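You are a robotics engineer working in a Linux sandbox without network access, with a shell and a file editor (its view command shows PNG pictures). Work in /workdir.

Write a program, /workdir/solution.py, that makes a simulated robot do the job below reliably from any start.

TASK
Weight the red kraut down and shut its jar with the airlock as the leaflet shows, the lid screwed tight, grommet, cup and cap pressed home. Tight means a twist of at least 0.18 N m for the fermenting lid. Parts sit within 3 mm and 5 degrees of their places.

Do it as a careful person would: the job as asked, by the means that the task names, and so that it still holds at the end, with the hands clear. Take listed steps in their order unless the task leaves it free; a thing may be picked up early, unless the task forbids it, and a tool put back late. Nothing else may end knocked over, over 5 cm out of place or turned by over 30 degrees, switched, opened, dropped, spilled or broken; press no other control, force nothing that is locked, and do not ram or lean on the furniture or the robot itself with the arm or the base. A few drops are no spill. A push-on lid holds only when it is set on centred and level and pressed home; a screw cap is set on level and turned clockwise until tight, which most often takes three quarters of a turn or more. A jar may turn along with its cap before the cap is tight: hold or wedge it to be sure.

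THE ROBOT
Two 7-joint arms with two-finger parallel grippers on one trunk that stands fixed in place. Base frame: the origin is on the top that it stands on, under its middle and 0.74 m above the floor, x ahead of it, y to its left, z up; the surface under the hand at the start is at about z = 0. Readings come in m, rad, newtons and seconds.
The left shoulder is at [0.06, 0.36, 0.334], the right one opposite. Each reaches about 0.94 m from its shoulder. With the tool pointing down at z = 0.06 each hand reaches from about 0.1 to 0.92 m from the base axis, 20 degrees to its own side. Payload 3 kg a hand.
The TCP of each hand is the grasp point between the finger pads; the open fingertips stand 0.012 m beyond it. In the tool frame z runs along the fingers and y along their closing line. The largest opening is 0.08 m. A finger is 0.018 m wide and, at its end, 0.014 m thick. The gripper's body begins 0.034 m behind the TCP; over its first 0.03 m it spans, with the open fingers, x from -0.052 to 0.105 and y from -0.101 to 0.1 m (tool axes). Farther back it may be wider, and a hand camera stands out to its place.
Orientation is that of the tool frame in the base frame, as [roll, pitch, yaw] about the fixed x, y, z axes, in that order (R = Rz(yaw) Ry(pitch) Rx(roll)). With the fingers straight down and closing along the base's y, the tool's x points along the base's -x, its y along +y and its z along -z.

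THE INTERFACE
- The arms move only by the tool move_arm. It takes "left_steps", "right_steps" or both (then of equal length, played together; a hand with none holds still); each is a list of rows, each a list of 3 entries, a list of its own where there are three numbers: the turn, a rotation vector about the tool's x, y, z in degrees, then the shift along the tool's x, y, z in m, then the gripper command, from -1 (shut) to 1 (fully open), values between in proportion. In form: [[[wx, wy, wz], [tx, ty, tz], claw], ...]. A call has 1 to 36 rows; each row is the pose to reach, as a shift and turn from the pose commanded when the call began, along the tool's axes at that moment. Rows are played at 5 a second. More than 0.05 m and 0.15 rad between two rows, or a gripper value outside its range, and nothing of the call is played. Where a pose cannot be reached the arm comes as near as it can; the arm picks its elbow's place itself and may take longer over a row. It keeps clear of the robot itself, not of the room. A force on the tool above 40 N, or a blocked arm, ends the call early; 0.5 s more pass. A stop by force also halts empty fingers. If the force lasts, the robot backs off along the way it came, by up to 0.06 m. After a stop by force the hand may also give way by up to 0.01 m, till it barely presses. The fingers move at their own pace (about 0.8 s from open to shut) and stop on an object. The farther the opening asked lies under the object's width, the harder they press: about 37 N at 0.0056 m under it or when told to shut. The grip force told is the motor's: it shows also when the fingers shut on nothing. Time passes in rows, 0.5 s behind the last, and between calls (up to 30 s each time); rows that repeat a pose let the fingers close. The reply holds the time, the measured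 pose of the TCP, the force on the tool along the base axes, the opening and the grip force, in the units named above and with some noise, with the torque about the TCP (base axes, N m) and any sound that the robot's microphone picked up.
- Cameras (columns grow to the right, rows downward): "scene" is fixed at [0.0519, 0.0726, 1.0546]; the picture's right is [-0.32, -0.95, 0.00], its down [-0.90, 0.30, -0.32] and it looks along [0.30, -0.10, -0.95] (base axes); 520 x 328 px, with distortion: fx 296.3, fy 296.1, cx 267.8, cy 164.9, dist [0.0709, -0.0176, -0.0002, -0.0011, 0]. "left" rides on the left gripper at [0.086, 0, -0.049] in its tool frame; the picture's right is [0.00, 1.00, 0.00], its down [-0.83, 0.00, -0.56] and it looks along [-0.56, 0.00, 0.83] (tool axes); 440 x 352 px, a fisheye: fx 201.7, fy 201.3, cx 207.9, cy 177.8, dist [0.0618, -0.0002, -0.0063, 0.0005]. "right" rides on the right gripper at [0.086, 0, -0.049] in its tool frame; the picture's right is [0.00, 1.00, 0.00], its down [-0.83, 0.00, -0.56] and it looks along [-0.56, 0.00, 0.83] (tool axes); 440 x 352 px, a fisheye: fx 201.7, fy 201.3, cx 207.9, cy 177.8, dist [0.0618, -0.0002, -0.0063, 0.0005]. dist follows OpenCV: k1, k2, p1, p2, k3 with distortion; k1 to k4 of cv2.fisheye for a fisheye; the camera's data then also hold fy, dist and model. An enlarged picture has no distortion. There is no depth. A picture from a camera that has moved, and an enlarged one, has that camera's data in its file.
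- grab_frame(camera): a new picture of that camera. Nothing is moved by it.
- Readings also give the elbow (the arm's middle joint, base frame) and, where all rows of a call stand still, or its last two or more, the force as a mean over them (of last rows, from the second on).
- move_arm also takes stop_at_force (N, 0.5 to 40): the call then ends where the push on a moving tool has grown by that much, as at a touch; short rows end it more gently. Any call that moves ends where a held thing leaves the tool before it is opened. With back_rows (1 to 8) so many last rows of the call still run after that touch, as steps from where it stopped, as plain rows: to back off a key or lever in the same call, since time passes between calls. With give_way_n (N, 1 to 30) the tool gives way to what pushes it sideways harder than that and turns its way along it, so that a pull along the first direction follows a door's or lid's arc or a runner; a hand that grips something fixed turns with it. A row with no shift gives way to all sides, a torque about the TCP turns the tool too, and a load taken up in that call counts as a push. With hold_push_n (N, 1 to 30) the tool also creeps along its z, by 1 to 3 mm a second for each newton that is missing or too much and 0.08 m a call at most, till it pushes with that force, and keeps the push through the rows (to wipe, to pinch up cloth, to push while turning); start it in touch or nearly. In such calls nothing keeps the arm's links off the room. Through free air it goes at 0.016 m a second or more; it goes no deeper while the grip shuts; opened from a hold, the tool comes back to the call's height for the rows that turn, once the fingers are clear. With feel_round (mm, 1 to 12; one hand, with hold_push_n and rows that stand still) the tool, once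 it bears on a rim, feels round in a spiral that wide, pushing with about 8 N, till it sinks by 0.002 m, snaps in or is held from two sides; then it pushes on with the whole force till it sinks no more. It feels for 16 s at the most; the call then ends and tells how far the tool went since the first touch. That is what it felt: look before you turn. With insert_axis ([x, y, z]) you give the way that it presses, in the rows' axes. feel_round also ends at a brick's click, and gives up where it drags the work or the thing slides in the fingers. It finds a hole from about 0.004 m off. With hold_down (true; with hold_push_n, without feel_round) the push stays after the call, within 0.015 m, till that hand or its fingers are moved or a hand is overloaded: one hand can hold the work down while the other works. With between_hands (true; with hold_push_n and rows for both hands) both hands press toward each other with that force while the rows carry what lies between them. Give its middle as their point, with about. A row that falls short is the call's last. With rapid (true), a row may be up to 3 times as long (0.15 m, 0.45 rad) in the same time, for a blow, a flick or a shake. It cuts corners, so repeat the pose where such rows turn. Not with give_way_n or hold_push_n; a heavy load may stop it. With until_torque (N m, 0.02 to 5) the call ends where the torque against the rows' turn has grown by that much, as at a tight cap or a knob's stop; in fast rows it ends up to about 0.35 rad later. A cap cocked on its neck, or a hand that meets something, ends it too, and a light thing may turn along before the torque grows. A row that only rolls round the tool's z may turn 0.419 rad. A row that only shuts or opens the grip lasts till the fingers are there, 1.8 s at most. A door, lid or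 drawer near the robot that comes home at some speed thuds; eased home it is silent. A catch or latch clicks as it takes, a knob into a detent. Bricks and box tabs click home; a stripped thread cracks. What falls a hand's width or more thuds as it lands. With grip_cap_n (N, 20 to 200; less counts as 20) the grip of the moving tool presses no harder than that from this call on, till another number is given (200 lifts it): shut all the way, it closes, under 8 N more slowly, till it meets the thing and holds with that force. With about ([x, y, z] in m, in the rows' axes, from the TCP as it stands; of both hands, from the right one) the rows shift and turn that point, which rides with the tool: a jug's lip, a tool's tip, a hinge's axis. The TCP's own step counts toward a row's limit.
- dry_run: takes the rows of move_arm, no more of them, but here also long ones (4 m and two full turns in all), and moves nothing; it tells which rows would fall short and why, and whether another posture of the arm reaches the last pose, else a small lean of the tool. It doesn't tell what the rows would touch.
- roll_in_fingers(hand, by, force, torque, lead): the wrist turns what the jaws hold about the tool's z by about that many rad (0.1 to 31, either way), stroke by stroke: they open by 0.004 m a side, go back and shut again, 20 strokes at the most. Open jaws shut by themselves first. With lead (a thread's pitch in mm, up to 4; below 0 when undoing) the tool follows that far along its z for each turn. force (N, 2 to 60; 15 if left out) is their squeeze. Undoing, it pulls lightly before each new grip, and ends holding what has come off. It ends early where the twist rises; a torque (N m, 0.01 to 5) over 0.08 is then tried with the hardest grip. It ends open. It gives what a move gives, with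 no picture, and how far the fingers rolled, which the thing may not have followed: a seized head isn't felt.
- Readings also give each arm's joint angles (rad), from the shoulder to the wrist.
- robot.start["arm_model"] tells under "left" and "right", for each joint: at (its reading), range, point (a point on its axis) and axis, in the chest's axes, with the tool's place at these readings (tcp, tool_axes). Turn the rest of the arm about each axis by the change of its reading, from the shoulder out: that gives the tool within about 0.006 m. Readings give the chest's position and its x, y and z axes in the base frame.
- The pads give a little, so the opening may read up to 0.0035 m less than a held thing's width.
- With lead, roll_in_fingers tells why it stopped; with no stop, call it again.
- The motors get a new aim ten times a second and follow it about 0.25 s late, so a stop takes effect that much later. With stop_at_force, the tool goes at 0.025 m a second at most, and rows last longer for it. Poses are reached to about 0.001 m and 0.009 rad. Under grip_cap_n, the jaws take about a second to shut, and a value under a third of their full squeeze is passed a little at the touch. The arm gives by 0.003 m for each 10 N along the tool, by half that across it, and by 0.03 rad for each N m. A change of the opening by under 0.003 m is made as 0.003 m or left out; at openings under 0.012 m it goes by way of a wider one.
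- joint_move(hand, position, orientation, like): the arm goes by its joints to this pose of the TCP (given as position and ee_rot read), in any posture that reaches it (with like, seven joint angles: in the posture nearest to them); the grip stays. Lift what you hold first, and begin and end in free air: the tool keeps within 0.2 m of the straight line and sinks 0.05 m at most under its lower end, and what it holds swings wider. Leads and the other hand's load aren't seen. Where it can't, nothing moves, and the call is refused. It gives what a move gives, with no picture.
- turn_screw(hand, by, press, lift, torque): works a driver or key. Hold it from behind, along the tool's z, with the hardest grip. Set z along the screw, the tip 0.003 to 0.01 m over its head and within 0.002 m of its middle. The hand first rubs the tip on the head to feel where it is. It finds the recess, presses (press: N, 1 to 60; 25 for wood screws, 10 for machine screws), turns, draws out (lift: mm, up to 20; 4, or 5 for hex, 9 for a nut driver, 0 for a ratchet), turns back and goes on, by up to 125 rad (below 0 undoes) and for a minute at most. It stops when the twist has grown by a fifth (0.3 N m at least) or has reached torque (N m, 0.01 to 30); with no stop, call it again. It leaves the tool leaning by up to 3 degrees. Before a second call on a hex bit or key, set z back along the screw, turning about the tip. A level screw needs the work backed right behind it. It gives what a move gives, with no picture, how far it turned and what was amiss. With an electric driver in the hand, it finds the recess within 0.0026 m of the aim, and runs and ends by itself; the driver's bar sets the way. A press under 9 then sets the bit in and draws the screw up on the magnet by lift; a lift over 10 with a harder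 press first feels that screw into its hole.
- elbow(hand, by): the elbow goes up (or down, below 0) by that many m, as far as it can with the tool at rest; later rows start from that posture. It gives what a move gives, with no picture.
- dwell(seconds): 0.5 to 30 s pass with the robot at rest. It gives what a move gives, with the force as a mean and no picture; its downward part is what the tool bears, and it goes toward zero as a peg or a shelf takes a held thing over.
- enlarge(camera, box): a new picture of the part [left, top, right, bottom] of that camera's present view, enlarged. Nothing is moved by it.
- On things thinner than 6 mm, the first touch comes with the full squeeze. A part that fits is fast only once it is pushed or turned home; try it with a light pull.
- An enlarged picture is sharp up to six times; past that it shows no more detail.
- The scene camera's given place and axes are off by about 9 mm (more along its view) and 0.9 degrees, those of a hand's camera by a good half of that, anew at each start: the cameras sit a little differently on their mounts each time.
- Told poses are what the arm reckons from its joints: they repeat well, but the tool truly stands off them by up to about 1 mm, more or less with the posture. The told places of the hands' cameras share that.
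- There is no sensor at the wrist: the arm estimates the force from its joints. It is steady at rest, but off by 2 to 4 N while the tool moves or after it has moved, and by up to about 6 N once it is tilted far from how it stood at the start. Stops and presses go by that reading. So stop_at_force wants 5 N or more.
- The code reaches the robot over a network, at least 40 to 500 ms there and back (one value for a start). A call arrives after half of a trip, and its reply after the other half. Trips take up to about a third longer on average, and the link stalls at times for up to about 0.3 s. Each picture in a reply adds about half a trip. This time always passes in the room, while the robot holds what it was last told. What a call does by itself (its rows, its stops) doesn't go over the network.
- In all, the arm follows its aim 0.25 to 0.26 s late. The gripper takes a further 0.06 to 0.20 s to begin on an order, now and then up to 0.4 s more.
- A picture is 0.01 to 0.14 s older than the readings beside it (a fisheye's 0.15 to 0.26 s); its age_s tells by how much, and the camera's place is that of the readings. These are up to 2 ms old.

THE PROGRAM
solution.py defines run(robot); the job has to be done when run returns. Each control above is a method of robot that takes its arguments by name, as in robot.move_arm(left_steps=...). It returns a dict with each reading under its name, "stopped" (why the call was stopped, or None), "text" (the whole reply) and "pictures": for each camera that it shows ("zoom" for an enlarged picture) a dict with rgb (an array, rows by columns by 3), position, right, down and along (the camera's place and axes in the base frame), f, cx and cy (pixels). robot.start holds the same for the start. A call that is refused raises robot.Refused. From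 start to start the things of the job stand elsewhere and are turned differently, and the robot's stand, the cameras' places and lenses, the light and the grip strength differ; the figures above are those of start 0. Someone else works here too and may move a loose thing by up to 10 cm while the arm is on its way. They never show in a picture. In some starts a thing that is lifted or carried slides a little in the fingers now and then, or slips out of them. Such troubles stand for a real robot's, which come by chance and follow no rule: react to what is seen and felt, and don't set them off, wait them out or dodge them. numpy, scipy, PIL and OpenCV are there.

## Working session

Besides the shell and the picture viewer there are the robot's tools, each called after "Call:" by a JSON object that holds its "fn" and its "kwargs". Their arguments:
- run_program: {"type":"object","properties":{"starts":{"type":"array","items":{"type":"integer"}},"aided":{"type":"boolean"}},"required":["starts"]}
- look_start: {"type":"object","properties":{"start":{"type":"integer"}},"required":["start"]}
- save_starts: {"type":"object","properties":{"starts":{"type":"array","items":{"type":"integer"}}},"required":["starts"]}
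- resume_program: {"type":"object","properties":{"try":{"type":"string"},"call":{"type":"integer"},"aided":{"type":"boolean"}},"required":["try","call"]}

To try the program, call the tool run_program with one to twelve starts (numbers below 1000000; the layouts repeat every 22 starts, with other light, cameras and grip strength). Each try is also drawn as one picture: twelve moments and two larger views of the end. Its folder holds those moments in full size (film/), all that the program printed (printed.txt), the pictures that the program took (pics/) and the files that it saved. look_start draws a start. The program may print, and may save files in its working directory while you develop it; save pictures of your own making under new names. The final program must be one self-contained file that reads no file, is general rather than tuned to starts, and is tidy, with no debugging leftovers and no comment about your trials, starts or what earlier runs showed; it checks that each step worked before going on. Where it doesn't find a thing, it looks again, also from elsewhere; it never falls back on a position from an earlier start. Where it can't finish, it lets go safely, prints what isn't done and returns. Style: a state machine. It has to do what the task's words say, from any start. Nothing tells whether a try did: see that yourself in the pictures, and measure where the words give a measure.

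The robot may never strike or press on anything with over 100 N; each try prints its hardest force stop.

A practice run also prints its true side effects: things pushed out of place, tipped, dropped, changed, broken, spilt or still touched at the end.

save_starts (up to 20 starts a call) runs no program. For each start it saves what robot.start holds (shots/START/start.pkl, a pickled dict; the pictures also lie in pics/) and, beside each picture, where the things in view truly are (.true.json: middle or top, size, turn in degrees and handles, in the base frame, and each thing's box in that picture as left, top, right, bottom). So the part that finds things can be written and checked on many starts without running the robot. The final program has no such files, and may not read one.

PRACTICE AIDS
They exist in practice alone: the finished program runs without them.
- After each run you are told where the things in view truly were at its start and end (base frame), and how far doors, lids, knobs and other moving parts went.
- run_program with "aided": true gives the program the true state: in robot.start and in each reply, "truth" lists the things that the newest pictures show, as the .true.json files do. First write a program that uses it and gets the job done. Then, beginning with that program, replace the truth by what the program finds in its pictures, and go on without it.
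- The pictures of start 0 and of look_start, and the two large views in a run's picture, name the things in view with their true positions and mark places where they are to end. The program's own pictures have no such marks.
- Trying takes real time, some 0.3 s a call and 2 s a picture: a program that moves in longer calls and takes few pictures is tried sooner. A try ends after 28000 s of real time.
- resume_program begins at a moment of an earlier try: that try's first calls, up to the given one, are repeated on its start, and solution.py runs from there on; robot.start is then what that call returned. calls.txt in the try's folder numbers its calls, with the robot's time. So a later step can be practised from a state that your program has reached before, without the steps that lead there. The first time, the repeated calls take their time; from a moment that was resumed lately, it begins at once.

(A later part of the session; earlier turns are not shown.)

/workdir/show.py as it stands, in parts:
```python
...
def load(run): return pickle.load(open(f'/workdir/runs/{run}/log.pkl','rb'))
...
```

```bash
cd /workdir && cat src/p0_head.py src/p1_things.py src/p6_steps.py
```

```text
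"""Weights the red kraut down and shuts its jar with the airlock, in the leaflet's order.

Every part is a body of revolution. The hand cameras, calibrated against the fingers, find the
parts by colour and measure them by fitting their outlines. A state machine (class Job) takes each
part through find, pick, set, fasten and check. Lengths are in metres, except in the tables
marked as millimetres.
"""
import contextlib
import itertools

import cv2
import numpy as np
from scipy.sparse.csgraph import dijkstra
from scipy.spatial import cKDTree
from scipy.spatial.transform import Rotation

MM = 0.001
X, Y, UP = np.eye(3)
SIDES = ("left", "right")


class Setback(Exception):
    """A step did not work out; the state machine decides what comes next."""


class NoWay(Setback):
    """An arm cannot get somewhere by one way; another way may do."""


# ---------------------------------------------------------------- geometry

def norm(v):
    return np.linalg.norm(v, axis=-1)


def unit(v):
    v = np.asarray(v, float)
    return v / np.maximum(norm(v), 1e-12)[..., None]


def dot(a, b):
    return (a * b).sum(-1)


def degrees_between(a, b):
    return np.degrees(np.arccos(np.clip(dot(a, b), -1, 1)))


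def turn(axis, angle):
    """Rotation matrices about a unit axis, for an angle or an array of angles (rad)."""
    k = np.cross(np.eye(3), axis)
    angle = np.asarray(angle, float)[..., None, None]
    return np.eye(3) + np.sin(angle) * k + (1 - np.cos(angle)) * (k @ k)


def swing(a, b):
    """The shortest rotation that takes unit vector a to unit vector b."""
    normal = np.cross(a, b)
    axis = unit(normal) if norm(normal) > 1e-9 else across(a)[0]
    return turn(axis, np.arctan2(norm(normal), a @ b))


def across(axis):
    """Two unit vectors that make a right-handed frame with the axis."""
    first = unit(np.cross(Y if abs(axis[1]) < 0.9 else X, axis))
    return first, np.cross(axis, first)


def pose(rotation=np.eye(3), position=(0, 0, 0)):
    """Homogeneous transforms; stacks of rotations and positions broadcast."""
    rotation, position = np.asarray(rotation), np.asarray(position)
    out = np.zeros(np.broadcast_shapes(rotation.shape[:-2], position.shape[:-1]) + (4, 4))
    out[..., :3, :3], out[..., :3, 3], out[..., 3, 3] = rotation, position, 1
    return out


def shift(offset):
    return pose(position=offset)


def inverse(t):
    back = np.swapaxes(t[..., :3, :3], -1, -2)
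    return pose(back, -(back @ t[..., :3, 3:])[..., 0])


def carry(t, points):
    """Points (n, 3) moved by a transform, or by each of a stack of transforms."""
    return points @ np.swapaxes(t[..., :3, :3], -1, -2) + t[..., None, :3, 3]


def grid(*ranges):
    return np.stack(np.meshgrid(*ranges, indexing="ij"), -1).reshape(-1, len(ranges))


def spaced(low, high, step):
    return np.linspace(low, high, int(np.ceil(abs(high - low) / step - 1e-9)) + 1)


def pointing_down(yaw, lean=0.0):
    """Tool axes (degrees): fingers down, the camera side raised by lean and facing along yaw."""
    return turn(UP, np.radians(yaw)) @ turn(Y, np.radians(np.add(lean, 180)))


# ---------------------------------------------------------------- the things

BOARD = 0.01                          # top of the boards that the parts lie on
REACH_X, BEHIND_X, REACH_Y = 0.72, -0.3, (-0.7, 0.65)     # the arms keep inside these bounds
CEILING = (0.08, 0.25), (0.8, 0.75)   # and under this line, given as its x and its z


class Shape:
    """A body of revolution: its profile (radius, height) runs from the foot outward, up and back.

    lies tells the tilts (degrees) at which it can rest on its side."""

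    def __init__(self, name, colour, profile, lies=()):
        self.name, self.colour, self.lies = name, colour, lies
        self.profile = MM * np.array(profile, float)
        self.radius, self.height = self.profile.max(0)
        self.reach = np.hypot(self.radius, self.height / 2)
        points = []
        for a, b in zip(self.profile, self.profile[1:]):
            for part in spaced(0, 1, 0.004 / max(norm(b - a), 0.004)):
                radius, height = a + (b - a) * part
                angle = spaced(0, 2 * np.pi, 0.005 / max(radius, 0.003))[1:]
                points.append(np.c_[radius * np.cos(angle), radius * np.sin(angle), height + 0 * angle])
        self.points = np.vstack(points)


class Body:
    """A shape at a place: the middle of its foot and its axis."""

    def __init__(self, shape, foot, axis=UP):
        self.shape, self.foot, self.axis = shape, np.array(foot, float), unit(axis)
        self.frame = pose(np.array([*across(self.axis), self.axis]).T, self.foot)

    @classmethod
    def around(cls, shape, middle, axis):
        return cls(shape, middle - axis * shape.height / 2, axis)

    def at(self, height):
        return self.foot + self.axis * height

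    @property
    def middle(self):
        return self.at(self.shape.height / 2)

    @property
    def tilt(self):
        return degrees_between(self.axis, UP)

    def moved(self, t):
        return Body(self.shape, carry(t, self.foot[None])[0], t[:3, :3] @ self.axis)

    def points(self):
        return carry(self.frame, self.shape.points)

    def lowest(self):
        radius, height = self.shape.profile.T
        return self.foot[2] + (height * self.axis[2] - radius * norm(self.axis[:2])).min()

    def first_hit(self, origins, directions, beyond=0.0):
        """How far each ray goes, from beyond on, until it meets the body; infinite if it misses."""
        o = ((origins - self.foot) @ self.frame[:3, :3]).T[..., None]
        d = (directions @ self.frame[:3, :3]).T[..., None]
        (radius, height), (out, rise) = self.shape.profile[:-1].T, np.diff(self.shape.profile, axis=0).T
        rise = np.where(rise == 0, 1e-5, rise)
        base, slope = radius + out / rise * (o[2] - height), out / rise * d[2]
        a = d[0] ** 2 + d[1] ** 2 - slope ** 2 + 1e-12
        b = o[0] * d[0] + o[1] * d[1] - base * slope
        square = b * b - a * (o[0] ** 2 + o[1] ** 2 - base ** 2)
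        t = (np.multiply.outer([-1, 1], np.sqrt(abs(square))) - b) / a
        part = (o[2] + t * d[2] - height) / rise
        return np.where((square >= 0) & (part >= 0) & (part <= 1) & (t > beyond), t, np.inf).min((0, 2))

    def edges(self, eye, step):
        """Points and tangents along the rims, and along the flanks as they outline from the eye."""
        local = (eye - self.foot) @ self.frame[:3, :3]
        points, tangents = [], []
        for radius, height in np.unique(self.shape.profile[self.shape.profile[:, 0] > 0], axis=0):
            angle = spaced(0, 2 * np.pi, min(step / radius, 0.3))[1:]
            points.append(np.c_[radius * np.cos(angle), radius * np.sin(angle), height + 0 * angle])
            tangents.append(np.c_[-np.sin(angle), np.cos(angle), 0 * angle])
        for a, b in zip(self.shape.profile, self.shape.profile[1:]):
            out, rise = b - a
            cosine = (a[0] + out / rise * (local[2] - a[1])) / norm(local[:2]) if rise > 0.004 else 1
            if abs(cosine) < 0.97:
                for angle in np.arctan2(local[1], local[0]) + np.arccos(cosine) * np.array([-1, 1]):
                    lift = np.array([[np.cos(angle), np.sin(angle), 0], UP])
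                    part = spaced(0.15, 0.85, min(step / rise, 0.35))[:, None]
                    points.append((a + (b - a) * part) @ lift)
                    tangents.append(unit((b - a) @ lift) + 0 * part)
        return carry(self.frame, np.vstack(points)), np.vstack(tangents) @ self.frame[:3, :3].T


# Profiles in millimetres.
JAR = Shape("jar", "magenta", [(0, 0), (59.2, 0), (59.2, 10), (57, 10), (57, 91.5), (46.7, 102), (46.7, 122),
                               (42.8, 122), (42.8, 102), (53, 91), (53, 88.5), (0, 88.5)])
DISC = Shape("packing disc", "green", [(0, 0), (40.9, 0), (40.9, 3.4), (6, 3.4), (6, 28.2), (4.5, 30), (0, 30)])
WEIGHT = Shape("weight", "blue", [(6.9, 0), (38.4, 0), (38.4, 12), (17, 12), (17, 28), (6.9, 28), (6.9, 0)])
SEAL = Shape("seal", "orange", [(39, 0), (42, 0), (42, 8), (46.9, 8), (46.9, 10.5), (39, 10.5), (39, 0)])
LID = Shape("lid", "white", [(49, 0), (51.8, 0), (51.8, 20), (24, 20), (24, 40), (8.6, 40), (8.6, 17), (49, 17),
                             (49, 0)])
GROMMET = Shape("grommet", "black", [(5.3, 0), (7.7, 0), (7.7, 10), (14, 10), (14, 20), (6, 20), (5.3, 0)],
                lies=(90, 58))
CUP = Shape("cup", "white", [(0, 0), (4.6, 0), (4.6, 19), (17.5, 19), (17.5, 41.1), (17.5, 42.5), (17.5, 58.4),
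                             (14.7, 58.4), (14.7, 22), (4.6, 22), (4.6, 66), (0, 66)], lies=(90,))
BELL = Shape("bell", "yellow", [(6.8, 0), (9.5, 0), (9.5, 37.5), (0, 37.5), (0, 35), (6.8, 35), (6.8, 0)], lies=(90,))
CAP = Shape("cap", "red", [(18, 0), (20.9, 0), (20.9, 24), (0, 24), (0, 22), (18, 22), (18, 0)], lies=(90,))
STAND = Shape("cup's stand", "brown", [(6.5, 0), (15, 0), (15, 20), (6.5, 20), (6.5, 0)])
PARTS = (DISC, WEIGHT, SEAL, LID, GROMMET, CUP, BELL, CAP)


# ---------------------------------------------------------------- the leaflet's steps

PAD_MIDDLE, PAD_HALF = 0.003, 0.008   # where a pad's middle is along the tool, and half its size
LID_TOP, PITCH = 0.02, 0.004          # height of the lid round its knob, and its thread's pitch
TWIST = 0.27                          # N m at which the lid is taken as tight; the task asks for 0.18
HOME = 0.0026, 0.0024, 4              # how far aside, above and askew (degrees) a finished part may measure
PLAY = 0.007                          # how much wider than a part the fingers open


class Step:
    """One part of the leaflet: where it goes, how it is held and how it is made fast.

    Its foot belongs seat above its base's foot. Each of its grips is two heights that the pads come between,
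    and its width there. The fingers close aside off its axis, with a force of squeeze or, if it is soft,
    squashing it by squash. It may be let go up to drop above its seat, and may rest up to proud above that,
    askew by so many degrees, until it is made fast. press tells at what height on it the fingertips press,
    and how far apart. The lengths are given in millimetres."""

    def __init__(self, shape, base, seat, grips, aside=0, squeeze=20, squash=0, drop=0, proud=3, askew=10, press=()):
        self.shape, self.base, self.squeeze, self.askew = shape, base, squeeze, askew
        self.seat, self.aside, self.squash, self.drop, self.proud = MM * np.array([seat, aside, squash, drop, proud])
        self.grips, self.press = MM * np.array(grips), [MM * length for length in press]
        self.width = self.grips[0, 2]

    def holds(self):
        """Ways to hold the part: tool poses in its frame, with their leans, widths and costs."""
        for low, high, width in self.grips:
            lean, out, height, side = grid(np.arange(-176, 180, 8), [0, 0.003, 0.006],
                                           spaced(low - 0.003, high + 0.003, max((high - low) / 12, 0.0015)),
                                           [1, -1] if self.aside else [0]).T
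            pad = np.c_[out * np.sign(lean), side * self.aside, height]
            tools = pose(pointing_down(0, lean), pad) @ shift(-UP * PAD_MIDDLE)
            line = carry(inverse(tools), np.outer(spaced(low, high, MM), UP))[..., ::2] - [0, PAD_MIDDLE]
            touch = (abs(line) < PAD_HALF).all(-1).sum(1) * MM
            costs = 3 * (1 - np.minimum(touch / min(high - low, 2 * PAD_HALF), 1)) + 100 * out
            costs += 15 * abs(height - (low + high) / 2)
            for i in np.flatnonzero((touch > 0.0055) & ((out == 0) | (abs(lean) > 20))):
                yield tools[i], lean[i], width, costs[i]
        if self.shape.radius < OPEN / 2:
            radius, height = self.shape.profile.T
            end = min(radius[height == 0].max(), radius[height == self.shape.height].max())
            endways = pose(turn(X, np.pi / 2), UP * self.shape.height / 2)
            for out in np.arange(0, end + 0.003, 0.002):
                yield endways @ shift(-UP * (PAD_MIDDLE + out)), 180, self.shape.height, 3 + 200 * out

    def let_go_height(self, hold, stack):
        """How far above its seat a part so held can be let go, given points of the stack round the seat."""
        if abs(hold[2, 1]) < 0.2 and -28 < np.degrees(np.arctan2(hold[2, 0], -hold[2, 2])) < 95:
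            for height in spaced(0, self.drop, 0.002):
                if min(gripper_gap(shift(UP * height) @ hold, self.width + play, stack) for play in (0, PLAY)) > 0.001:
                    return height
        return None

    def grasps(self, body, stack, things, ground):
        """Tool poses, widths and costs to take the part as it lies; dear ones serve only to set it aside."""
        holds, leans, widths, costs = map(np.array, zip(*self.holds()))
        tools = body.frame @ pose(turn(UP, np.radians(np.arange(0, 360, 10))))[:, None] @ holds
        steep = tools[..., 2, 2] < -0.6
        for i in np.flatnonzero(steep.any(0)):
            height = self.let_go_height(holds[i], stack) if widths[i] == self.width else None
            if gripper_gap(holds[i], widths[i] + PLAY, self.shape.points) < 0.001:
                steep[:, i] = False
            elif height is None:
                costs[i] += 20 + abs((leans[i] + 169) % 360 - 180) / (2 if body.tilt > 135 else 60)
            else:
                costs[i] += abs(leans[i]) / 15 + 250 * height
        things = things[norm(things - body.middle) < 0.25]
        edges = {width: gripper_edges(width + PLAY) for width in set(widths)}
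        found, blocked = {}, {}
        for i, spin in sorted(zip(*np.nonzero(steep.T)), key=lambda pair: costs[pair[0]]):
            tool, kind = tools[spin, i], (spin, leans[i], holds[i, 1, 3] > 0.03)
            if kind in found or any(norm(tool[:3, 3] - place) < depth for place, depth in blocked.get(kind, ())):
                continue
            gap = 0.02 if ground.gap(carry(tool, edges[widths[i]])) > 0.0018 else 0
            for back in (0, 0.02, 0.045):
                if gap > 0.001:
                    gap = min(gap, gripper_gap(tool @ shift(-UP * back), widths[i] + PLAY, things))
            if gap > 0.001:
                found[kind] = tool, widths[i], costs[i] + 0.006 / gap
            else:
                blocked.setdefault(kind, []).append((tool[:3, 3], 0.001 - gap))
        if not found:
            raise Setback("there is no room to grip it")
        return map(np.array, zip(*found.values()))


STEPS = (
    Step(DISC, JAR, 88.5, [(3.4, 28, 12)], squeeze=35, askew=4),
    Step(WEIGHT, DISC, 3.4, [(12, 28, 34)], squeeze=40, askew=4),
    Step(SEAL, JAR, 114, [(0, 10.5, 7.9)], aside=43, drop=8, proud=9, press=(10.5, 80)),
    Step(LID, JAR, 109, [(20, 40, 48)], squeeze=35, proud=9, askew=4),
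    Step(GROMMET, LID, 30, [(10, 20, 28), (0, 10, 15.4)], squash=3.5, drop=4, proud=5, press=(20, 12)),
    Step(CUP, GROMMET, 1.8, [(19, 58, 35)], drop=6, proud=6, press=(58.4, 20)),
    Step(BELL, LID, 62.8, [(0, 37.5, 19)], drop=14),
    Step(CAP, LID, 82.8, [(0, 24, 41.8)], proud=5, press=(24, 16)),
)
```

```bash
cd /workdir && cat src/p5_lookout.py; cat src/devlog.py; cat lg sq
```

```text
# ---------------------------------------------------------------- looking

class Lookout:
    """Looks for things and measures them, and keeps the rig's knowledge of the table up to date."""

    SURVEY = ((0.33, 0.3), (0.26, 0.1), (0.36, 0.42))       # x and outward y of each hand
    MOVED = 0.13                                            # how far off a moved thing is looked for
    TABLE = (0, BOARD)                                      # levels of the table and of the boards

    def __init__(self, rig):
        self.rig, self.bodies = rig, rig.bodies
        self.leaflet = self.ground = None
        self.stack = [JAR]                                  # the jar and the parts that are home on it
        self.measured = set()                               # shapes whose pose is more than a sighting

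    @property
    def guide(self):
        """The part of the stack whose edges show best where it stands."""
        return LID if LID in self.stack else JAR

    def hiding(self, place, *but, within=0.15):
        """What may hide a place from a camera."""
        return [self.leaflet] + [
            body for shape, body in self.bodies.items() if shape not in but
            and (shape in self.stack or shape in self.measured) and norm(body.foot[:2] - place[:2]) < within]

    def loose(self):
        held = [hand.load.shape for hand in self.rig.hands if hand.load]
        return [shape for shape in (*PARTS, STAND) if shape not in self.stack + held]

    def stack_points(self):
        return np.vstack([self.bodies[shape].points() for shape in self.stack])

    def on_jar(self, body):
        return norm((body.middle - self.bodies[JAR].foot)[:2]) < 1.5 * JAR.radius and body.middle[2] > 0.07

    def survey(self):
        """Looks over the whole table with both hands, from other places each time; returns the views."""
        rig, views = self.rig, []
        for hand in sorted(rig.hands, key=lambda hand: hand is not rig.busy):
            rig.take_turn(hand)
            for x, y in self.SURVEY:
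                jitter = rig.rng.uniform(-1, 1, 3) * [0.05, 0.04, 0.012] * bool(self.ground)
                yaws = np.array([0, 15, -15, 35, -35])
                places = [x, hand.outward * y, 0.33] + jitter + np.outer([0, 0.04], UP)[:, None]
                tools = pose(pointing_down(yaws, 22), places).reshape(-1, 4, 4)
                rig.go(hand, tools, np.r_[abs(yaws) / 15, abs(yaws) / 15 + 3])
                if not hand.calibrated and not hand.load:
                    hand.calibrate_camera()
                views.append(hand.view())
        self.leaflet = Leaflet.find(views) or self.leaflet
        if not self.leaflet or not all(hand.calibrated for hand in rig.hands):
            raise Setback("the leaflet or the fingers are not made out")
        self.find_stack(views, (0.3, 0), 0.3)
        self.ground = Ground(views, [self.leaflet, self.bodies[JAR]])
        rig.fixtures = np.vstack([self.leaflet.points(), self.ground.points()])
        for shape in self.loose():
            for place in self.sight(shape, views)[:1]:
                if shape not in self.bodies or norm(self.bodies[shape].middle - place) > 0.03:
                    self.suppose(Body(shape, [*place[:2], BOARD]))
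        return views

    def suppose(self, body):
        """Notes where a thing probably is."""
        self.bodies[body.shape] = body
        self.measured.discard(body.shape)

    def know(self, body):
        """Notes where a thing has been measured."""
        self.bodies[body.shape] = body
        self.measured.add(body.shape)

    def sight(self, shape, views, centre=(0.38, 0), span=(0.32, 0.65), level=0.025):
        """Places on a level where the views suggest the shape."""
        return sightings(shape, views, centre, span, level, self.hiding(np.zeros(3), shape, within=np.inf))

    def find_stack(self, views, centre, span):
        """Finds the jar by the topmost broad things in it or on it, and moves the stack there."""
        jar, known = self.bodies.get(JAR, Body(JAR, np.zeros(3))), JAR in self.bodies
        broad = [self.bodies[shape] for shape in PARTS if shape in self.bodies and shape.radius > 0.03]
        marks = [jar, *(body for body in broad if body.shape in self.stack)][-1:]
        marks += [body for body in broad if body.shape not in self.stack and self.on_jar(body)]
        others, offsets = [self.leaflet], []
        for mark in marks:
            places = sightings(mark.shape, views, centre, span, 0.11 if mark is jar else mark.middle[2], others)
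            if any(norm(place[:2] - mark.foot[:2]) < 0.012 for place in places[:1]):
                return
            guide = mark if mark.shape is LID else jar
            fits = [slide(guide.moved(shift((place - mark.foot) * [1, 1, 0])), views, 0.03, others)
                    for place in places[:2]]
            fits += filter(None, [known and measure(guide, views, STANDING, others)])
            offsets += [(merit(body, views, others), body.foot - guide.foot) for body in fits]
        score, offset = max(offsets, key=lambda entry: entry[0], default=(-np.inf, None))
        if score < (0 if known else -9):
            raise Setback("the jar is not found")
        self.bodies[JAR] = jar
        self.move_stack(offset)

    def move_stack(self, offset):
        """Shifts the jar over the table, with all that is on it."""
        for shape in [shape for shape, body in self.bodies.items() if shape in self.stack or self.on_jar(body)]:
            self.bodies[shape] = self.bodies[shape].moved(shift(offset * [1, 1, 0]))

    def look_at(self, body, distance, leans, earlier=(), hands=None):
        """Aims a camera at a body, from another side than the earlier views; returns the hand."""
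        rig = self.rig
        yaw, lean = grid(np.arange(0, 360, 15), leans).T
        others = self.hiding(body.middle, body.shape, within=0.25)
        marks = body.points()[::len(body.shape.points) // 24]
        ways = []
        for hand in hands or rig.hands:
            tools = pose(pointing_down(yaw, lean), body.middle) @ shift(-carry(hand.mount, UP[None] * distance)[0])
            eyes = (tools @ hand.mount)[:, :3, 3]
            bearing = unit((eyes - body.middle) * [1, 1, 0])
            costs = 0.05 * abs(lean - leans[0]) + 8 * np.array(
                [Sight(hand.lens, tool, hand.mount, OPEN).covered(marks, others).mean() for tool in tools])
            for view in earlier:
                costs += 3 * np.maximum(bearing @ unit(view.eye - body.middle), 0)
            if earlier:
                costs += 3 * norm(body.axis[:2]) * (1 - abs(bearing @ body.axis))
            ways += [(*way, hand) for way in itertools.islice(rig.ranked(hand, tools, costs, each=1), 4)]
        trouble = NoWay(f"no camera can be aimed at the {body.shape.name}")
        for _, _, posture, hand in sorted(ways, key=lambda way: way[0] + 2 * (way[3] is not rig.busy)):
            try:
                rig.take_turn(hand)
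                rig.travel(hand, posture)
                hand.rest()
                return hand
            except NoWay as no_way:
                trouble = no_way
        raise trouble

    def find(self, seat):
        """Measures the part for a seat: where it was last seen, or else wherever a new survey suggests it."""
        shape, last = seat.shape, self.bodies.get(seat.shape)
        if last and self.on_jar(last):
            if self.inspect(last, seat):
                return
            last = Body(shape, [*last.foot[:2], BOARD])
        if last and self.inspect(last):
            return
        self.bodies.pop(shape, None)
        known = self.bodies[JAR].foot
        for place in self.sight(shape, self.survey()):
            if self.inspect(Body(shape, [*place[:2], BOARD])):
                return
        seat = seat.moved(shift(self.bodies[JAR].foot - known))
        self.suppose(seat)
        if not self.inspect(seat, seat):
            del self.bodies[shape]
            raise Setback("it is not found")

    def inspect(self, body, seat=None):
        """Looks closely for a part on the table or, given its seat, on the jar; tells whether it is there."""
        shape = body.shape
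        self.measured.discard(shape)
        wide = [self.look_at(body, 0.24, (25, 10, 40)).view()]
        if seat:
            self.find_stack(wide, body.middle, self.MOVED)
            levels = min(seat.foot[2], JAR.height), self.stack_points()[:, 2].max()
            places = self.sight(shape, wide, self.bodies[JAR].foot, JAR.radius, levels[1] + 0.005)
        else:
            levels, places = self.TABLE, self.sight(shape, wide, body.middle, self.MOVED)
        for place in places[:2]:
            body = identify(shape, wide, place, self.hiding(place, shape), levels)[0]
            if overlap(body, wide, self.hiding(place, shape)) > 0.3:
                break
        else:
            return False
        self.bodies[shape], close = body, []
        while len(close) < 4:
            hand = self.look_at(body, 0.17, (0, -10, 15, 30), close or wide)
            close.append(hand.view(body))
            if len(wide) < 2:
                wide.append(hand.view())
            others = self.hiding(body.middle, shape)
            body, margin = identify(shape, close + wide[:1], body.middle, others, levels)
            if not confirmed(body, close[-1:], others):
                if len(close) > 1:
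                    return False
            elif margin > 0.02:
                break
        self.know(body)
        self.update_neighbours(body, wide)
        return True

    def update_neighbours(self, part, views):
        for shape in self.loose():
            old = self.bodies.get(shape)
            if shape is part.shape or not old or norm(old.middle - part.middle) > 0.2:
                continue
            others = self.hiding(old.middle, shape)
            if shape in self.measured and overlap(old, views, others) > 0.5:
                continue
            for place in self.sight(shape, views, old.middle, self.MOVED)[:1]:
                body = identify(shape, views, place, self.hiding(place, shape), self.TABLE)[0]
                if overlap(body, views, self.hiding(place, shape)) > 0.35:
                    self.know(body)

    def measure_load(self, squeezed):
        """Measures how the load sits in the fingers, where it may have slid or swung; tells whether it is made out."""
        hand = self.rig.busy
        views, axes = [hand.view(hand.held(), squeezed)], hand.tool[:3, :3]
        prior = stiffness([0.002, 0.0005, 0.003], [1, 4, 1], axes)
        fits = []
        for angle in np.radians([0, 12, -12, 25, -25, 40, -40]):
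            guess = hand.load.moved(hand.tool @ pose(turn(Y, angle)))
            body = measure(guess, views, prior, (), 0.012, (axes[:, 0], axes[:, 2]))
            if body:
                swung = degrees_between(body.axis, hand.held().axis)
                fits.append((np.divide(*evidence(body, views)) - 0.003 * swung, body))
                if fits[0][0] > 0.65:
                    break
        if fits:
            hand.load = max(fits, key=lambda entry: entry[0])[1].moved(inverse(hand.tool))
        return bool(fits)

    def measure_base(self, shape, views):
        """Fits a part of the stack to the views, and moves the whole stack with it; tells whether it is there."""
        old = self.bodies[shape]
        body = measure(old, views, STANDING, self.hiding(old.foot, shape), 0.012)
        if body:
            self.move_stack(body.foot - old.foot)
        return bool(body)

    def measure_set(self, shape):
        """Measures a part that has been set on the jar, and the stack under it, from two sides."""
        body, views, stack_views = self.bodies[shape], [], []
        for leans in ((25, 35, 15), (-5, 5, 15)):
            hand = self.look_at(body, 0.17, leans, views, [self.rig.busy])
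            views.append(hand.view(body))
            stack_views.append(hand.view(self.bodies[self.guide]))
        body = measure(body, views, stiffness(0.004, 4), self.hiding(body.foot, shape), 0.01)
        if not body:
            raise Setback("it is not where it was set")
        self.know(body)
        self.measure_base(self.guide, stack_views)
        self.know(body)


import pickle, time, traceback, sys, types, glob
RESUME = []
np.set_printoptions(precision=1, suppress=True, linewidth=200)
LOG = open('log.txt', 'w'); STORE = []; TRUTH = {}; HOPS = []; FITS = []; PLANS = []; T0 = time.process_time()
def log(*a):
    print(*a, file=LOG, flush=True)
NAMES = {'kraut jar': JAR, 'packing disc': DISC, 'pickling weight': WEIGHT, 'jar seal': SEAL, 'fermenting lid': LID,
         'rubber grommet': GROMMET, 'airlock cup': CUP, 'airlock bell': BELL, 'airlock cap': CAP}
NAME = {v: k for k, v in NAMES.items()}
_call = Hand.call
NCALL = [0]
def call(self, control, **k):
    NCALL[0] += 1
    short = ' '.join((f'{len(v)}r {np.round(v[-1][0], 1)} {np.array(v[-1][1]) * 1e3} c{(v[-1][2] + 1) * 40:.0f}' if a.endswith('_steps') else f'{a}={np.round(v, 3).tolist()}') for a, v in k.items() if a not in ('like', 'orientation', 'hand', 'camera'))
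    q0 = self.posture
    try:
        r = _call(self, control, **k)
        if 'like' in k: HOPS.append((self.side, q0, np.array(k['like']), self.posture))
    except Setback as e:
        if 'like' in k: HOPS.append((self.side, q0, np.array(k['like']), None))
        log(f'  #{NCALL[0]} {self.side} {control} {short} REFUSED {e} {q0.round(2).tolist()} {np.round(k.get("like", 0), 2).tolist()}'); raise
    for th in r.get('truth', []): TRUTH[th['name']] = th
    extra = [l for l in r['text'].split('\n') if not l.startswith(('stops so far', 'left_', 'right_', 'clock', 'chest', 'left joints allow', 'right joints allow'))]
    if control in ('move_arm', 'joint_move', 'roll_in_fingers'):
        dq = f" dq {abs(self.posture - k['like']).max():.2f} q{self.posture}" if 'like' in k else ''
        log(f"  #{NCALL[0]} t{r['clock']:.0f} {self.side[0]} {control[:4]} {short} -> {self.reading('position') * 1e3} F{self.reading('force')} Tz{self.reading('torque')[2]:.2f} w{self.opening * 1e3:.1f} g{self.reading('gripper_force'):.0f}{dq} {' | '.join(extra)[:600]}")
    elif control == 'dry_run' and r.get(f'{self.side} hand would fall short'):
        log(f"  #{NCALL[0]} dry {short} {r['text'][:400]}")
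    elif control == 'dwell' and any(extra): log(f"  #{NCALL[0]} dwell {' | '.join(extra)[:300]}")
    return r
Hand.call = call
_View = View.__init__
def view_init(self, picture, *a):
    _View(self, picture, *a); self.args = (picture, *a)
View.__init__ = view_init
_view = Hand.view
STATE = ['']
def view(self, *a):
    v = _view(self, *a); picture = dict(v.args[0]); picture['rgb'] = cv2.imencode('.png', picture['rgb'])[1]
    STORE.append((STATE[0], self.side, (picture, *v.args[1:5], [plain(b) for b in v.carried]), NCALL[0], dict(TRUTH))); v.number = len(STORE) - 1
    return v
Hand.view = view
def plain(b): return b and ((b.shape.name, b.foot, b.axis) if isinstance(b, Body) else ('leaflet', b.frame))
def report(kind, start, body, views, others, more=''):
    FITS.append((kind, STATE[0], [v.number for v in views], plain(start), plain(body), [plain(o) for o in others]))
    b = body or start; th = TRUTH.get(NAME.get(b.shape)); f, t = evidence(b, views, others)
    log(f"   F{len(FITS) - 1} {kind} {b.shape.name} v{[v.number for v in views]} {'' if body else 'FAILED '}foot {b.foot * 1e3} tilt {b.tilt:.1f} moved {(b.foot - start.foot) * 1e3} {degrees_between(b.axis, start.axis):.1f}deg q{f / t:.2f} o{overlap(b, views, others):.2f}",
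        f"err {(b.middle - th['centre']) * 1e3} tilt {th.get('tilt', 0)}" if th and 'centre' in th else '', more)
_measure, _identify = measure, identify
def measure(body, views, prior, others=(), *a, **k):
    r = _measure(body, views, prior, others, *a, **k); report('measure', body, r, views, others); return r
def identify(shape, views, place, others=(), *a, **k):
    r = _identify(shape, views, place, others, *a, **k); report('identify', Body.around(shape, place, UP), r[0], views, others, f'margin {r[1] * 1e3:.0f}'); return r
import gzip, io
SHAPES = {s.name: s for s in (JAR, STAND, *PARTS)}
def blank(name):
    return globals()[name].__new__(globals()[name])
def save(job, name):
    class P(pickle.Pickler):
        def reducer_override(self, o):
            if type(o).__name__ in ('Job', 'Rig', 'Hand', 'Arm', 'Lookout', 'Body', 'Lens', 'Leaflet', 'Ground', 'View'): return blank, (type(o).__name__,), o.__dict__
            return NotImplemented
        def persistent_id(self, o):
            if o is job.rig.hands[0].robot: return 'robot'
            if o is blank: return 'blank'
            if isinstance(o, Shape): return 'shape:' + o.name
            if isinstance(o, Step): return 'step:' + o.shape.name
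            if job.lookout.ground and o is job.lookout.ground.cells: return 'cells'
    job.rig.readings.pop('pictures', None)
    with gzip.open(f'state_{NCALL[0]}.gz', 'wb', 3) as f: P(f).dump((job, name, NCALL[0], TRUTH))
def restore(robot, path):
    class U(pickle.Unpickler):
        def persistent_load(self, i):
            if i == 'robot': return robot
            if i == 'blank': return blank
            if i == 'cells': return grid(np.arange(230), np.arange(500)) * Ground.CELL + Ground.CORNER
            return SHAPES[i[6:]] if i.startswith('shape:') else next(s for s in STEPS if s.shape.name == i[5:])
    job, name, NCALL[0], truth = U(gzip.open(path)).load(); TRUTH.update(truth); job.__dict__.setdefault('checks', 0); job.rig.__dict__.setdefault('setbacks', 0)
    return job, name
def wrap(name):
    old = getattr(Job, name)
    def new(self, *a):
        STATE[0] = f"{name} {self.step.shape.name if self.steps else ''}"
        log(f"== {STATE[0]} cpu{time.process_time() - T0:.0f} {a[0] if a else ''}")
        if name in ('find', 'pick', 'set_on', 'press', 'screw', 'check'): save(self, name)
        if name == 'find': log('   truth', ' '.join(f"{NAMES[n].name}:{np.array(t['centre']) * 1e3}t{t.get('tilt')}y{t.get('yaw')}" for n, t in TRUTH.items() if NAMES.get(n) in self.lookout.stack))
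        if name == 'pick': PLANS.append(dict(step=self.step.shape.name, bodies=[plain(b) for b in self.bodies.values()], stack=[s.name for s in self.lookout.stack]))
        return old(self, *a)
    setattr(Job, name, new)
for name in ('prepare', 'find', 'pick', 'examine', 'set_on', 'set_aside', 'fasten', 'press', 'screw', 'check', 'recover', 'note', 'give_up', 'finish'):
    if hasattr(Job, name): wrap(name)
_let_go, _sits, _felt = Job.let_go, Job.sits, Job.felt_above_seat
def where(self): return f"above seat {self.above_seat() * 1e3:.1f} off jar {(self.part.foot - self.bodies[JAR].foot)[:2] * 1e3} tilt {self.part.tilt:.1f}"
def let_go(self):
    log(f"   LETGO {where(self)} lean {degrees_between(self.hand.tool[:3, 2], -UP):.0f}"); _let_go(self)
def sits(self, *a):
    r = _sits(self, *a)
    if self.lookout.on_jar(self.part): log(f"   SITS {self.step.shape.name} {r} {where(self)}")
    return r
def felt(self, h):
    r = _felt(self, h); log(f"   FELT {r * 1e3:.1f}"); return r
Job.let_go, Job.sits, Job.felt_above_seat = let_go, sits, felt
def run(robot):
    try:
        if robot.start['clock'] > 1:
            path = next(p for p in RESUME if abs(restore(robot, p)[0].rig.readings['clock'] - robot.start['clock']) < 3)
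            job, name = restore(robot, path)
            probe(job) if 'probe' in globals() else job.run(getattr(job, name))
        else:
            job = Job(robot); job.run(job.prepare)
    except Exception:
        log(traceback.format_exc()); print(traceback.format_exc()[-600:])
    log(f'cpu{time.process_time() - T0:.0f}'); print(f'calls {NCALL[0]} cpu {time.process_time() - T0:.0f}')
    pickle.dump(dict(store=STORE, hops=HOPS, truth=TRUTH, fits=FITS, plans=PLANS), open('log.pkl', 'wb'))
#!/bin/bash
# lg run from-pattern [n lines] [width]: compact log
f=runs/$1/log.txt
awk -v p="$2" 'f||$0~p{f=1;print}' $f | head -${3:-60} | sed -e 's/stopped in row \([0-9]*\) ([a-z]* hand): the force on the tool changed by as much as was asked.*/TOUCH r\1/' -e 's/ dq [0-9.]* q\[.*\]//' -e 's/position=\[[^]]*\] //' -e 's/\[-*0\. *-*0\. *-*0\. *\] //' -e 's/  */ /g' | cut -c1-${4:-200}
#!/bin/bash
# sq: squeeze a log on stdin
sed -e 's/stopped in row \([0-9]*\) ([a-z]* hand): the force on the tool changed by as much as was asked.*/TOUCH r\1/' -e 's/stopped in row \([0-9]*\) ([a-z]* hand): the torque grew.*/TORQUE r\1/' -e 's/(the readings are.*//' -e 's/; the commanded pose is now.*//' -e 's/ dq [0-9.]* q\[[^]]*\]//' -e 's/position=\[[^]]*\] //' -e 's/\[ *-*0\. *-*0\. *-*0\. *\] //g' -e 's/until_torque=0.27 //' -e 's/  */ /g' | grep -v "^ truth" | cut -c1-${1:-170}
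```

```bash
cd /workdir && awk '/== screw/{f=1} f' runs/026_start8/log.txt | head -40 | cut -c1-420; python3 - <<'E'
import pickle
s=pickle.load(open('shots/0/start.pkl','rb'))
for side in ('left','right'): print(side, s['arm_model'][side]['range'], s['arm_model'][side]['at'])
E
```

```text
== screw lid cpu49 
  #255 t341 l join position=[0.207, -0.015, 0.197] -> [206.7 -14.9 197. ] F[-0.1  0.2  1.3] Tz0.14 w79.6 g0 dq 0.02 q[ 0.8 -0.2  0.4  2.7  0.1  0.7 -1.5] 
   F45 measure lid v[65] foot [206.5 -15.3 115.2] tilt 0.2 moved [-0.  -0.4 -0.2] 0.1deg q0.79 o0.89 err [-0.4 -0.3  0.2] tilt 0 
  #259 t344 l move 3r [ 0. -0.  0.] [0. 0. 0.] c62 -> [206.6 -14.9 197. ] F[-0.1  0.2  1.3] Tz0.12 w61.5 g0 
  #260 t345 l move 1r [ 0. -0.  0.] [-0.2  0.3 24. ] c62 -> [206.2 -15.3 173.4] F[-0.1 -0.6  0.7] Tz0.03 w61.5 g0 
  #262 t349 l move 12r [ 0. -0.  0.] [ 0.  0. 34.] c62 stop_at_force=6 -> [206.6 -15.6 147.1] F[-0.6  1.2  2. ] Tz0.14 w61.5 g0 stopped in row 11 (left hand): the force on the tool changed by as much as was asked; the commanded pose now lies on the row's line, as far along as the tool got
  #263 t351 l move 3r [ 0. -0.  0.] [0. 0. 0.] c62 -> [206.6 -15.6 147.1] F[-0.7  1.6  2. ] Tz0.13 w61.5 g0 
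  #264 t351 l move 1r [ 0. -0.  0.] [-0. -0. -9.] c62 -> [206.5 -15.2 156.3] F[-0.9  1.7 -0.7] Tz-0.14 w61.5 g0 
  #265 t353 l move 5r [ -0.   -0.  -92.4] [-0. -0. -0.] c62 -> [206.6 -15.2 156.3] F[-0.4  1.6  0.3] Tz-0.17 w61.5 g0 
  #266 t355 l move 5r [-0.  0.  0.] [-0.  0. 14.] c62 stop_at_force=5 -> [206.5 -15.7 147. ] F[-0.7  2.5  1.6] Tz0.14 w61.5 g0 stopped in row 5 (left hand): the force on the tool changed by as much as was asked; the commanded pose now lies on the row's line, as far along as the tool got
  #267 t356 l move 3r [-0.  0.  0.] [0. 0. 0.] c0 grip_cap_n=40 -> [206.7 -15.6 147.1] F[-0.5  2.   1.8] Tz0.11 w46.6 g36 
  #269 t358 l move 1r [-0.  0.  0.] [-0.   0.   3.4] c0 -> [206.7 -15.7 147. ] F[-2.   5.5 10.7] Tz0.09 w46.6 g36 
  #271 t360 l move 1r [-0.  0.  0.] [-0.  0.  1.] c0 -> [206.7 -15.7 147. ] F[-2.5  6.8 13.8] Tz0.12 w46.6 g36 
  #272 t369 l move 35r [ 0.  0. 87.] [0. 0. 1.] c0 until_torque=0.27 -> [206.5 -15.5 145.9] F[-1.3  5.5 12.1] Tz0.13 w46.6 g35 
  #274 t371 l move 1r [ 0. -0. -0.] [0. 0. 1.] c0 -> [206.5 -15.5 145.9] F[-1.6  6.5 14.9] Tz0.11 w46.4 g36 
  #276 t380 l move 35r [ 0.  0. 87.] [0. 0. 1.] c0 until_torque=0.27 -> [206.3 -15.  144.7] F[-3.2  6.6 15.3] Tz0.19 w46.4 g36 
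  #279 t392 l move 35r [ 0.  0. 87.] [0. 0. 1.] c0 until_torque=0.27 -> [207.2 -15.3 143.9] F[-2.2  6.3 17.6] Tz0.06 w46.4 g36 
  #282 t396 l move 35r [ 0.  0. 87.] [0. 0. 1.] c0 until_torque=0.27 -> [207.2 -15.5 144.1] F[ 2.   7.  15.1] Tz-0.02 w46.4 g35 left hand out of reach, approached as far as the arm can: row 6 (row 6: joint 2, 7 at its end (1 is at the shoulder); short by 0.001 m and 0.07 rad)
  #285 t399 l move 35r [ 0.  0. 87.] [0. 0. 1.] c0 until_torque=0.27 -> [207.2 -15.5 144. ] F[ 1.4  4.5 16. ] Tz-0.05 w46.4 g35 left hand out of reach, approached as far as the arm can: row 2 (row 2: joint 2, 7 at its end (1 is at the shoulder); short by 0.0 m and 0.087 rad)
  #288 t402 l move 35r [ 0.  0. 87.] [0. 0. 1.] c0 until_torque=0.27 -> [207.2 -15.6 144. ] F[ 1.  4. 16.] Tz-0.08 w46.4 g36 left hand out of reach, approached as far as the arm can: row 2 (row 2: joint 2, 7 at its end (1 is at the shoulder); short by 0.001 m and 0.087 rad)
  #291 t406 l move 35r [ 0.  0. 87.] [0. 0. 1.] c0 until_torque=0.27 -> [207.2 -15.6 144. ] F[-1.5  4.2 16. ] Tz-0.05 w46.4 g36 left hand out of reach, approached as far as the arm can: row 2 (row 2: joint 2, 7 at its end (1 is at the shoulder); short by 0.001 m and 0.087 rad)
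  #294 t409 l move 35r [ 0.  0. 87.] [0. 0. 1.] c0 until_torque=0.27 -> [207.2 -15.6 144. ] F[-1.3  4.  16.1] Tz-0.07 w46.4 g36 left hand out of reach, approached as far as the arm can: row 2 (row 2: joint 2, 7 at its end (1 is at the shoulder); short by 0.001 m and 0.087 rad)
  #297 t412 l move 35r [ 0.  0. 87.] [0. 0. 1.] c0 until_torque=0.27 -> [207.3 -15.6 144. ] F[-4.   4.4 18.6] Tz-0.06 w46.4 g35 left hand out of reach, approached as far as the arm can: row 2 (row 2: joint 2, 7 at its end (1 is at the shoulder); short by 0.001 m and 0.087 rad)
  #300 t416 l move 35r [ 0.  0. 87.] [0. 0. 1.] c0 until_torque=0.27 -> [207.3 -15.6 144. ] F[-3.9  4.3 18.7] Tz-0.08 w46.4 g36 left hand out of reach, approached as far as the arm can: row 2 (row 2: joint 2, 7 at its end (1 is at the shoulder); short by 0.001 m and 0.087 rad)
  #303 t419 l move 35r [ 0.  0. 87.] [0. 0. 1.] c0 until_torque=0.27 -> [207.4 -15.7 144. ] F[-5.6  9.1 19.7] Tz-0.13 w46.4 g35 left hand out of reach, approached as far as the arm can: row 2 (row 2: joint 2, 7 at its end (1 is at the shoulder); short by 0.001 m and 0.087 rad)
  #305 t421 l move 1r [ 0.  0. -0.] [-0.   0.  -0.8] c0 -> [207.4 -15.8 144. ] F[-6.4  7.8 20. ] Tz-0.14 w46.4 g35 
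  #307 t423 l move 1r [ 0.  0. -0.] [-0.   0.  -0.7] c0 -> [207.4 -15.8 144. ] F[-5.4  4.1 16.7] Tz-0.10 w46.4 g35 
  #308 t424 l move 35r [ 0.  0. 87.] [0. 0. 1.] c0 until_torque=0.27 -> [207.4 -15.8 144. ] F[-1.4  6.  17. ] Tz-0.13 w46.4 g36 left hand out of reach, approached as far as the arm can: row 2 (row 2: joint 2, 7 at its end (1 is at the shoulder); short by 0.001 m and 0.087 rad)
  #311 t427 l move 35r [ 0.  0. 87.] [0. 0. 1.] c0 until_torque=0.27 -> [207.4 -16.  143.9] F[ 0.7  9.8 17.4] Tz0.09 w46.4 g35 left hand out of reach, approached as far as the arm can: row 2 (row 2: joint 2, 7 at its end (1 is at the shoulder); short by 0.0 m and 0.087 rad)
  #314 t430 l move 35r [ 0.  0. 87.] [0. 0. 1.] c0 until_torque=0.27 -> [207.4 -16.2 143.9] F[-1.9 10.2 17.6] Tz0.06 w46.4 g36 left hand out of reach, approached as far as the arm can: row 2 (row 2: joint 2, 7 at its end (1 is at the shoulder); short by 0.001 m and 0.087 rad)
  #317 t434 l move 35r [ 0.  0. 87.] [0. 0. 1.] c0 until_torque=0.27 -> [207.4 -16.2 143.9] F[-1.8  9.8 17.4] Tz0.05 w46.4 g35 left hand out of reach, approached as far as the arm can: row 2 (row 2: joint 2, 7 at its end (1 is at the shoulder); short by 0.001 m and 0.087 rad)
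  #320 t437 l move 35r [ 0.  0. 87.] [0. 0. 1.] c0 until_torque=0.27 -> [207.5 -16.3 143.9] F[-4.6  6.2 19.7] Tz0.08 w46.4 g35 left hand out of reach, approached as far as the arm can: row 2 (row 2: joint 2, 7 at its end (1 is at the shoulder); short by 0.001 m and 0.087 rad)
  #322 t439 l move 1r [-0.  0.  0.] [ 0.   0.  -0.9] c0 -> [207.5 -16.3 143.9] F[-4.6  6.5 17. ] Tz0.10 w46.4 g35 
  #324 t441 l move 35r [ 0.  0. 87.] [0. 0. 1.] c0 until_torque=0.27 -> [207.5 -16.4 143.9] F[-4.7  9.3 16.7] Tz0.04 w46.4 g36 left hand out of reach, approached as far as the arm can: row 2 (row 2: joint 2, 7 at its end (1 is at the shoulder); short by 0.001 m and 0.087 rad)
  #327 t444 l move 35r [ 0.  0. 87.] [0. 0. 1.] c0 until_torque=0.27 -> [207.6 -16.4 143.9] F[-7.5  5.4 16. ] Tz0.08 w46.4 g35 left hand out of reach, approached as far as the arm can: row 2 (row 2: joint 2, 7 at its end (1 is at the shoulder); short by 0.001 m and 0.087 rad)
  #330 t448 l move 35r [ 0.  0. 87.] [0. 0. 1.] c0 until_torque=0.27 -> [207.7 -16.5 143.9] F[-7.3  5.4 18.7] Tz0.07 w46.4 g36 left hand out of reach, approached as far as the arm can: row 2 (row 2: joint 2, 7 at its end (1 is at the shoulder); short by 0.001 m and 0.087 rad)
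  #333 t451 l move 35r [ 0.  0. 87.] [0. 0. 1.] c0 until_torque=0.27 -> [207.9 -16.4 144. ] F[-10.    5.4  18.7] Tz0.08 w46.4 g36 left hand out of reach, approached as far as the arm can: row 2 (row 2: joint 2, 7 at its end (1 is at the shoulder); short by 0.001 m and 0.087 rad)
  #336 t454 l move 35r [ 0.  0. 87.] [0. 0. 1.] c0 until_torque=0.27 -> [208.  -16.4 144. ] F[-9.6  5.2 18.6] Tz0.07 w46.4 g36 left hand out of reach, approached as far as the arm can: row 2 (row 2: joint 2, 7 at its end (1 is at the shoulder); short by 0.001 m and 0.087 rad)
  #339 t458 l move 35r [ 0.  0. 87.] [0. 0. 1.] c0 until_torque=0.27 -> [208.1 -16.5 144. ] F[-9.7  5.5 18.8] Tz0.02 w46.4 g36 left hand out of reach, approached as far as the arm can: row 2 (row 2: joint 2, 7 at its end (1 is at the shoulder); short by 0.001 m and 0.087 rad)
  #342 t461 l move 35r [ 0.  0. 87.] [0. 0. 1.] c0 until_torque=0.27 -> [208.3 -16.5 144. ] F[-12.2   5.8  21.5] Tz0.03 w46.4 g35 left hand out of reach, approached as far as the arm can: row 2 (row 2: joint 2, 7 at its end (1 is at the shoulder); short by 0.001 m and 0.087 rad)
left [[-2.86234, 2.86234], [-1.72788, 1.72788], [-2.86234, 2.86234], [0.10472, 3.03687], [-2.86234, 2.86234], [-0.57596, 3.12414], [-3.64774, 2.07694]] [0.26459, 0.33144, 0.06929, 1.61146, -0.02478, 1.19904, 0.33894]
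right [[-2.86234, 2.86234], [-1.72788, 1.72788], [-2.86234, 2.86234], [0.10472, 3.03687], [-2.86234, 2.86234], [-0.57596, 3.12414], [-3.64774, 2.07694]] [-0.16005, -0.41923, -0.01536, 2.36859, -0.00681, 1.19189, -0.17104]
```

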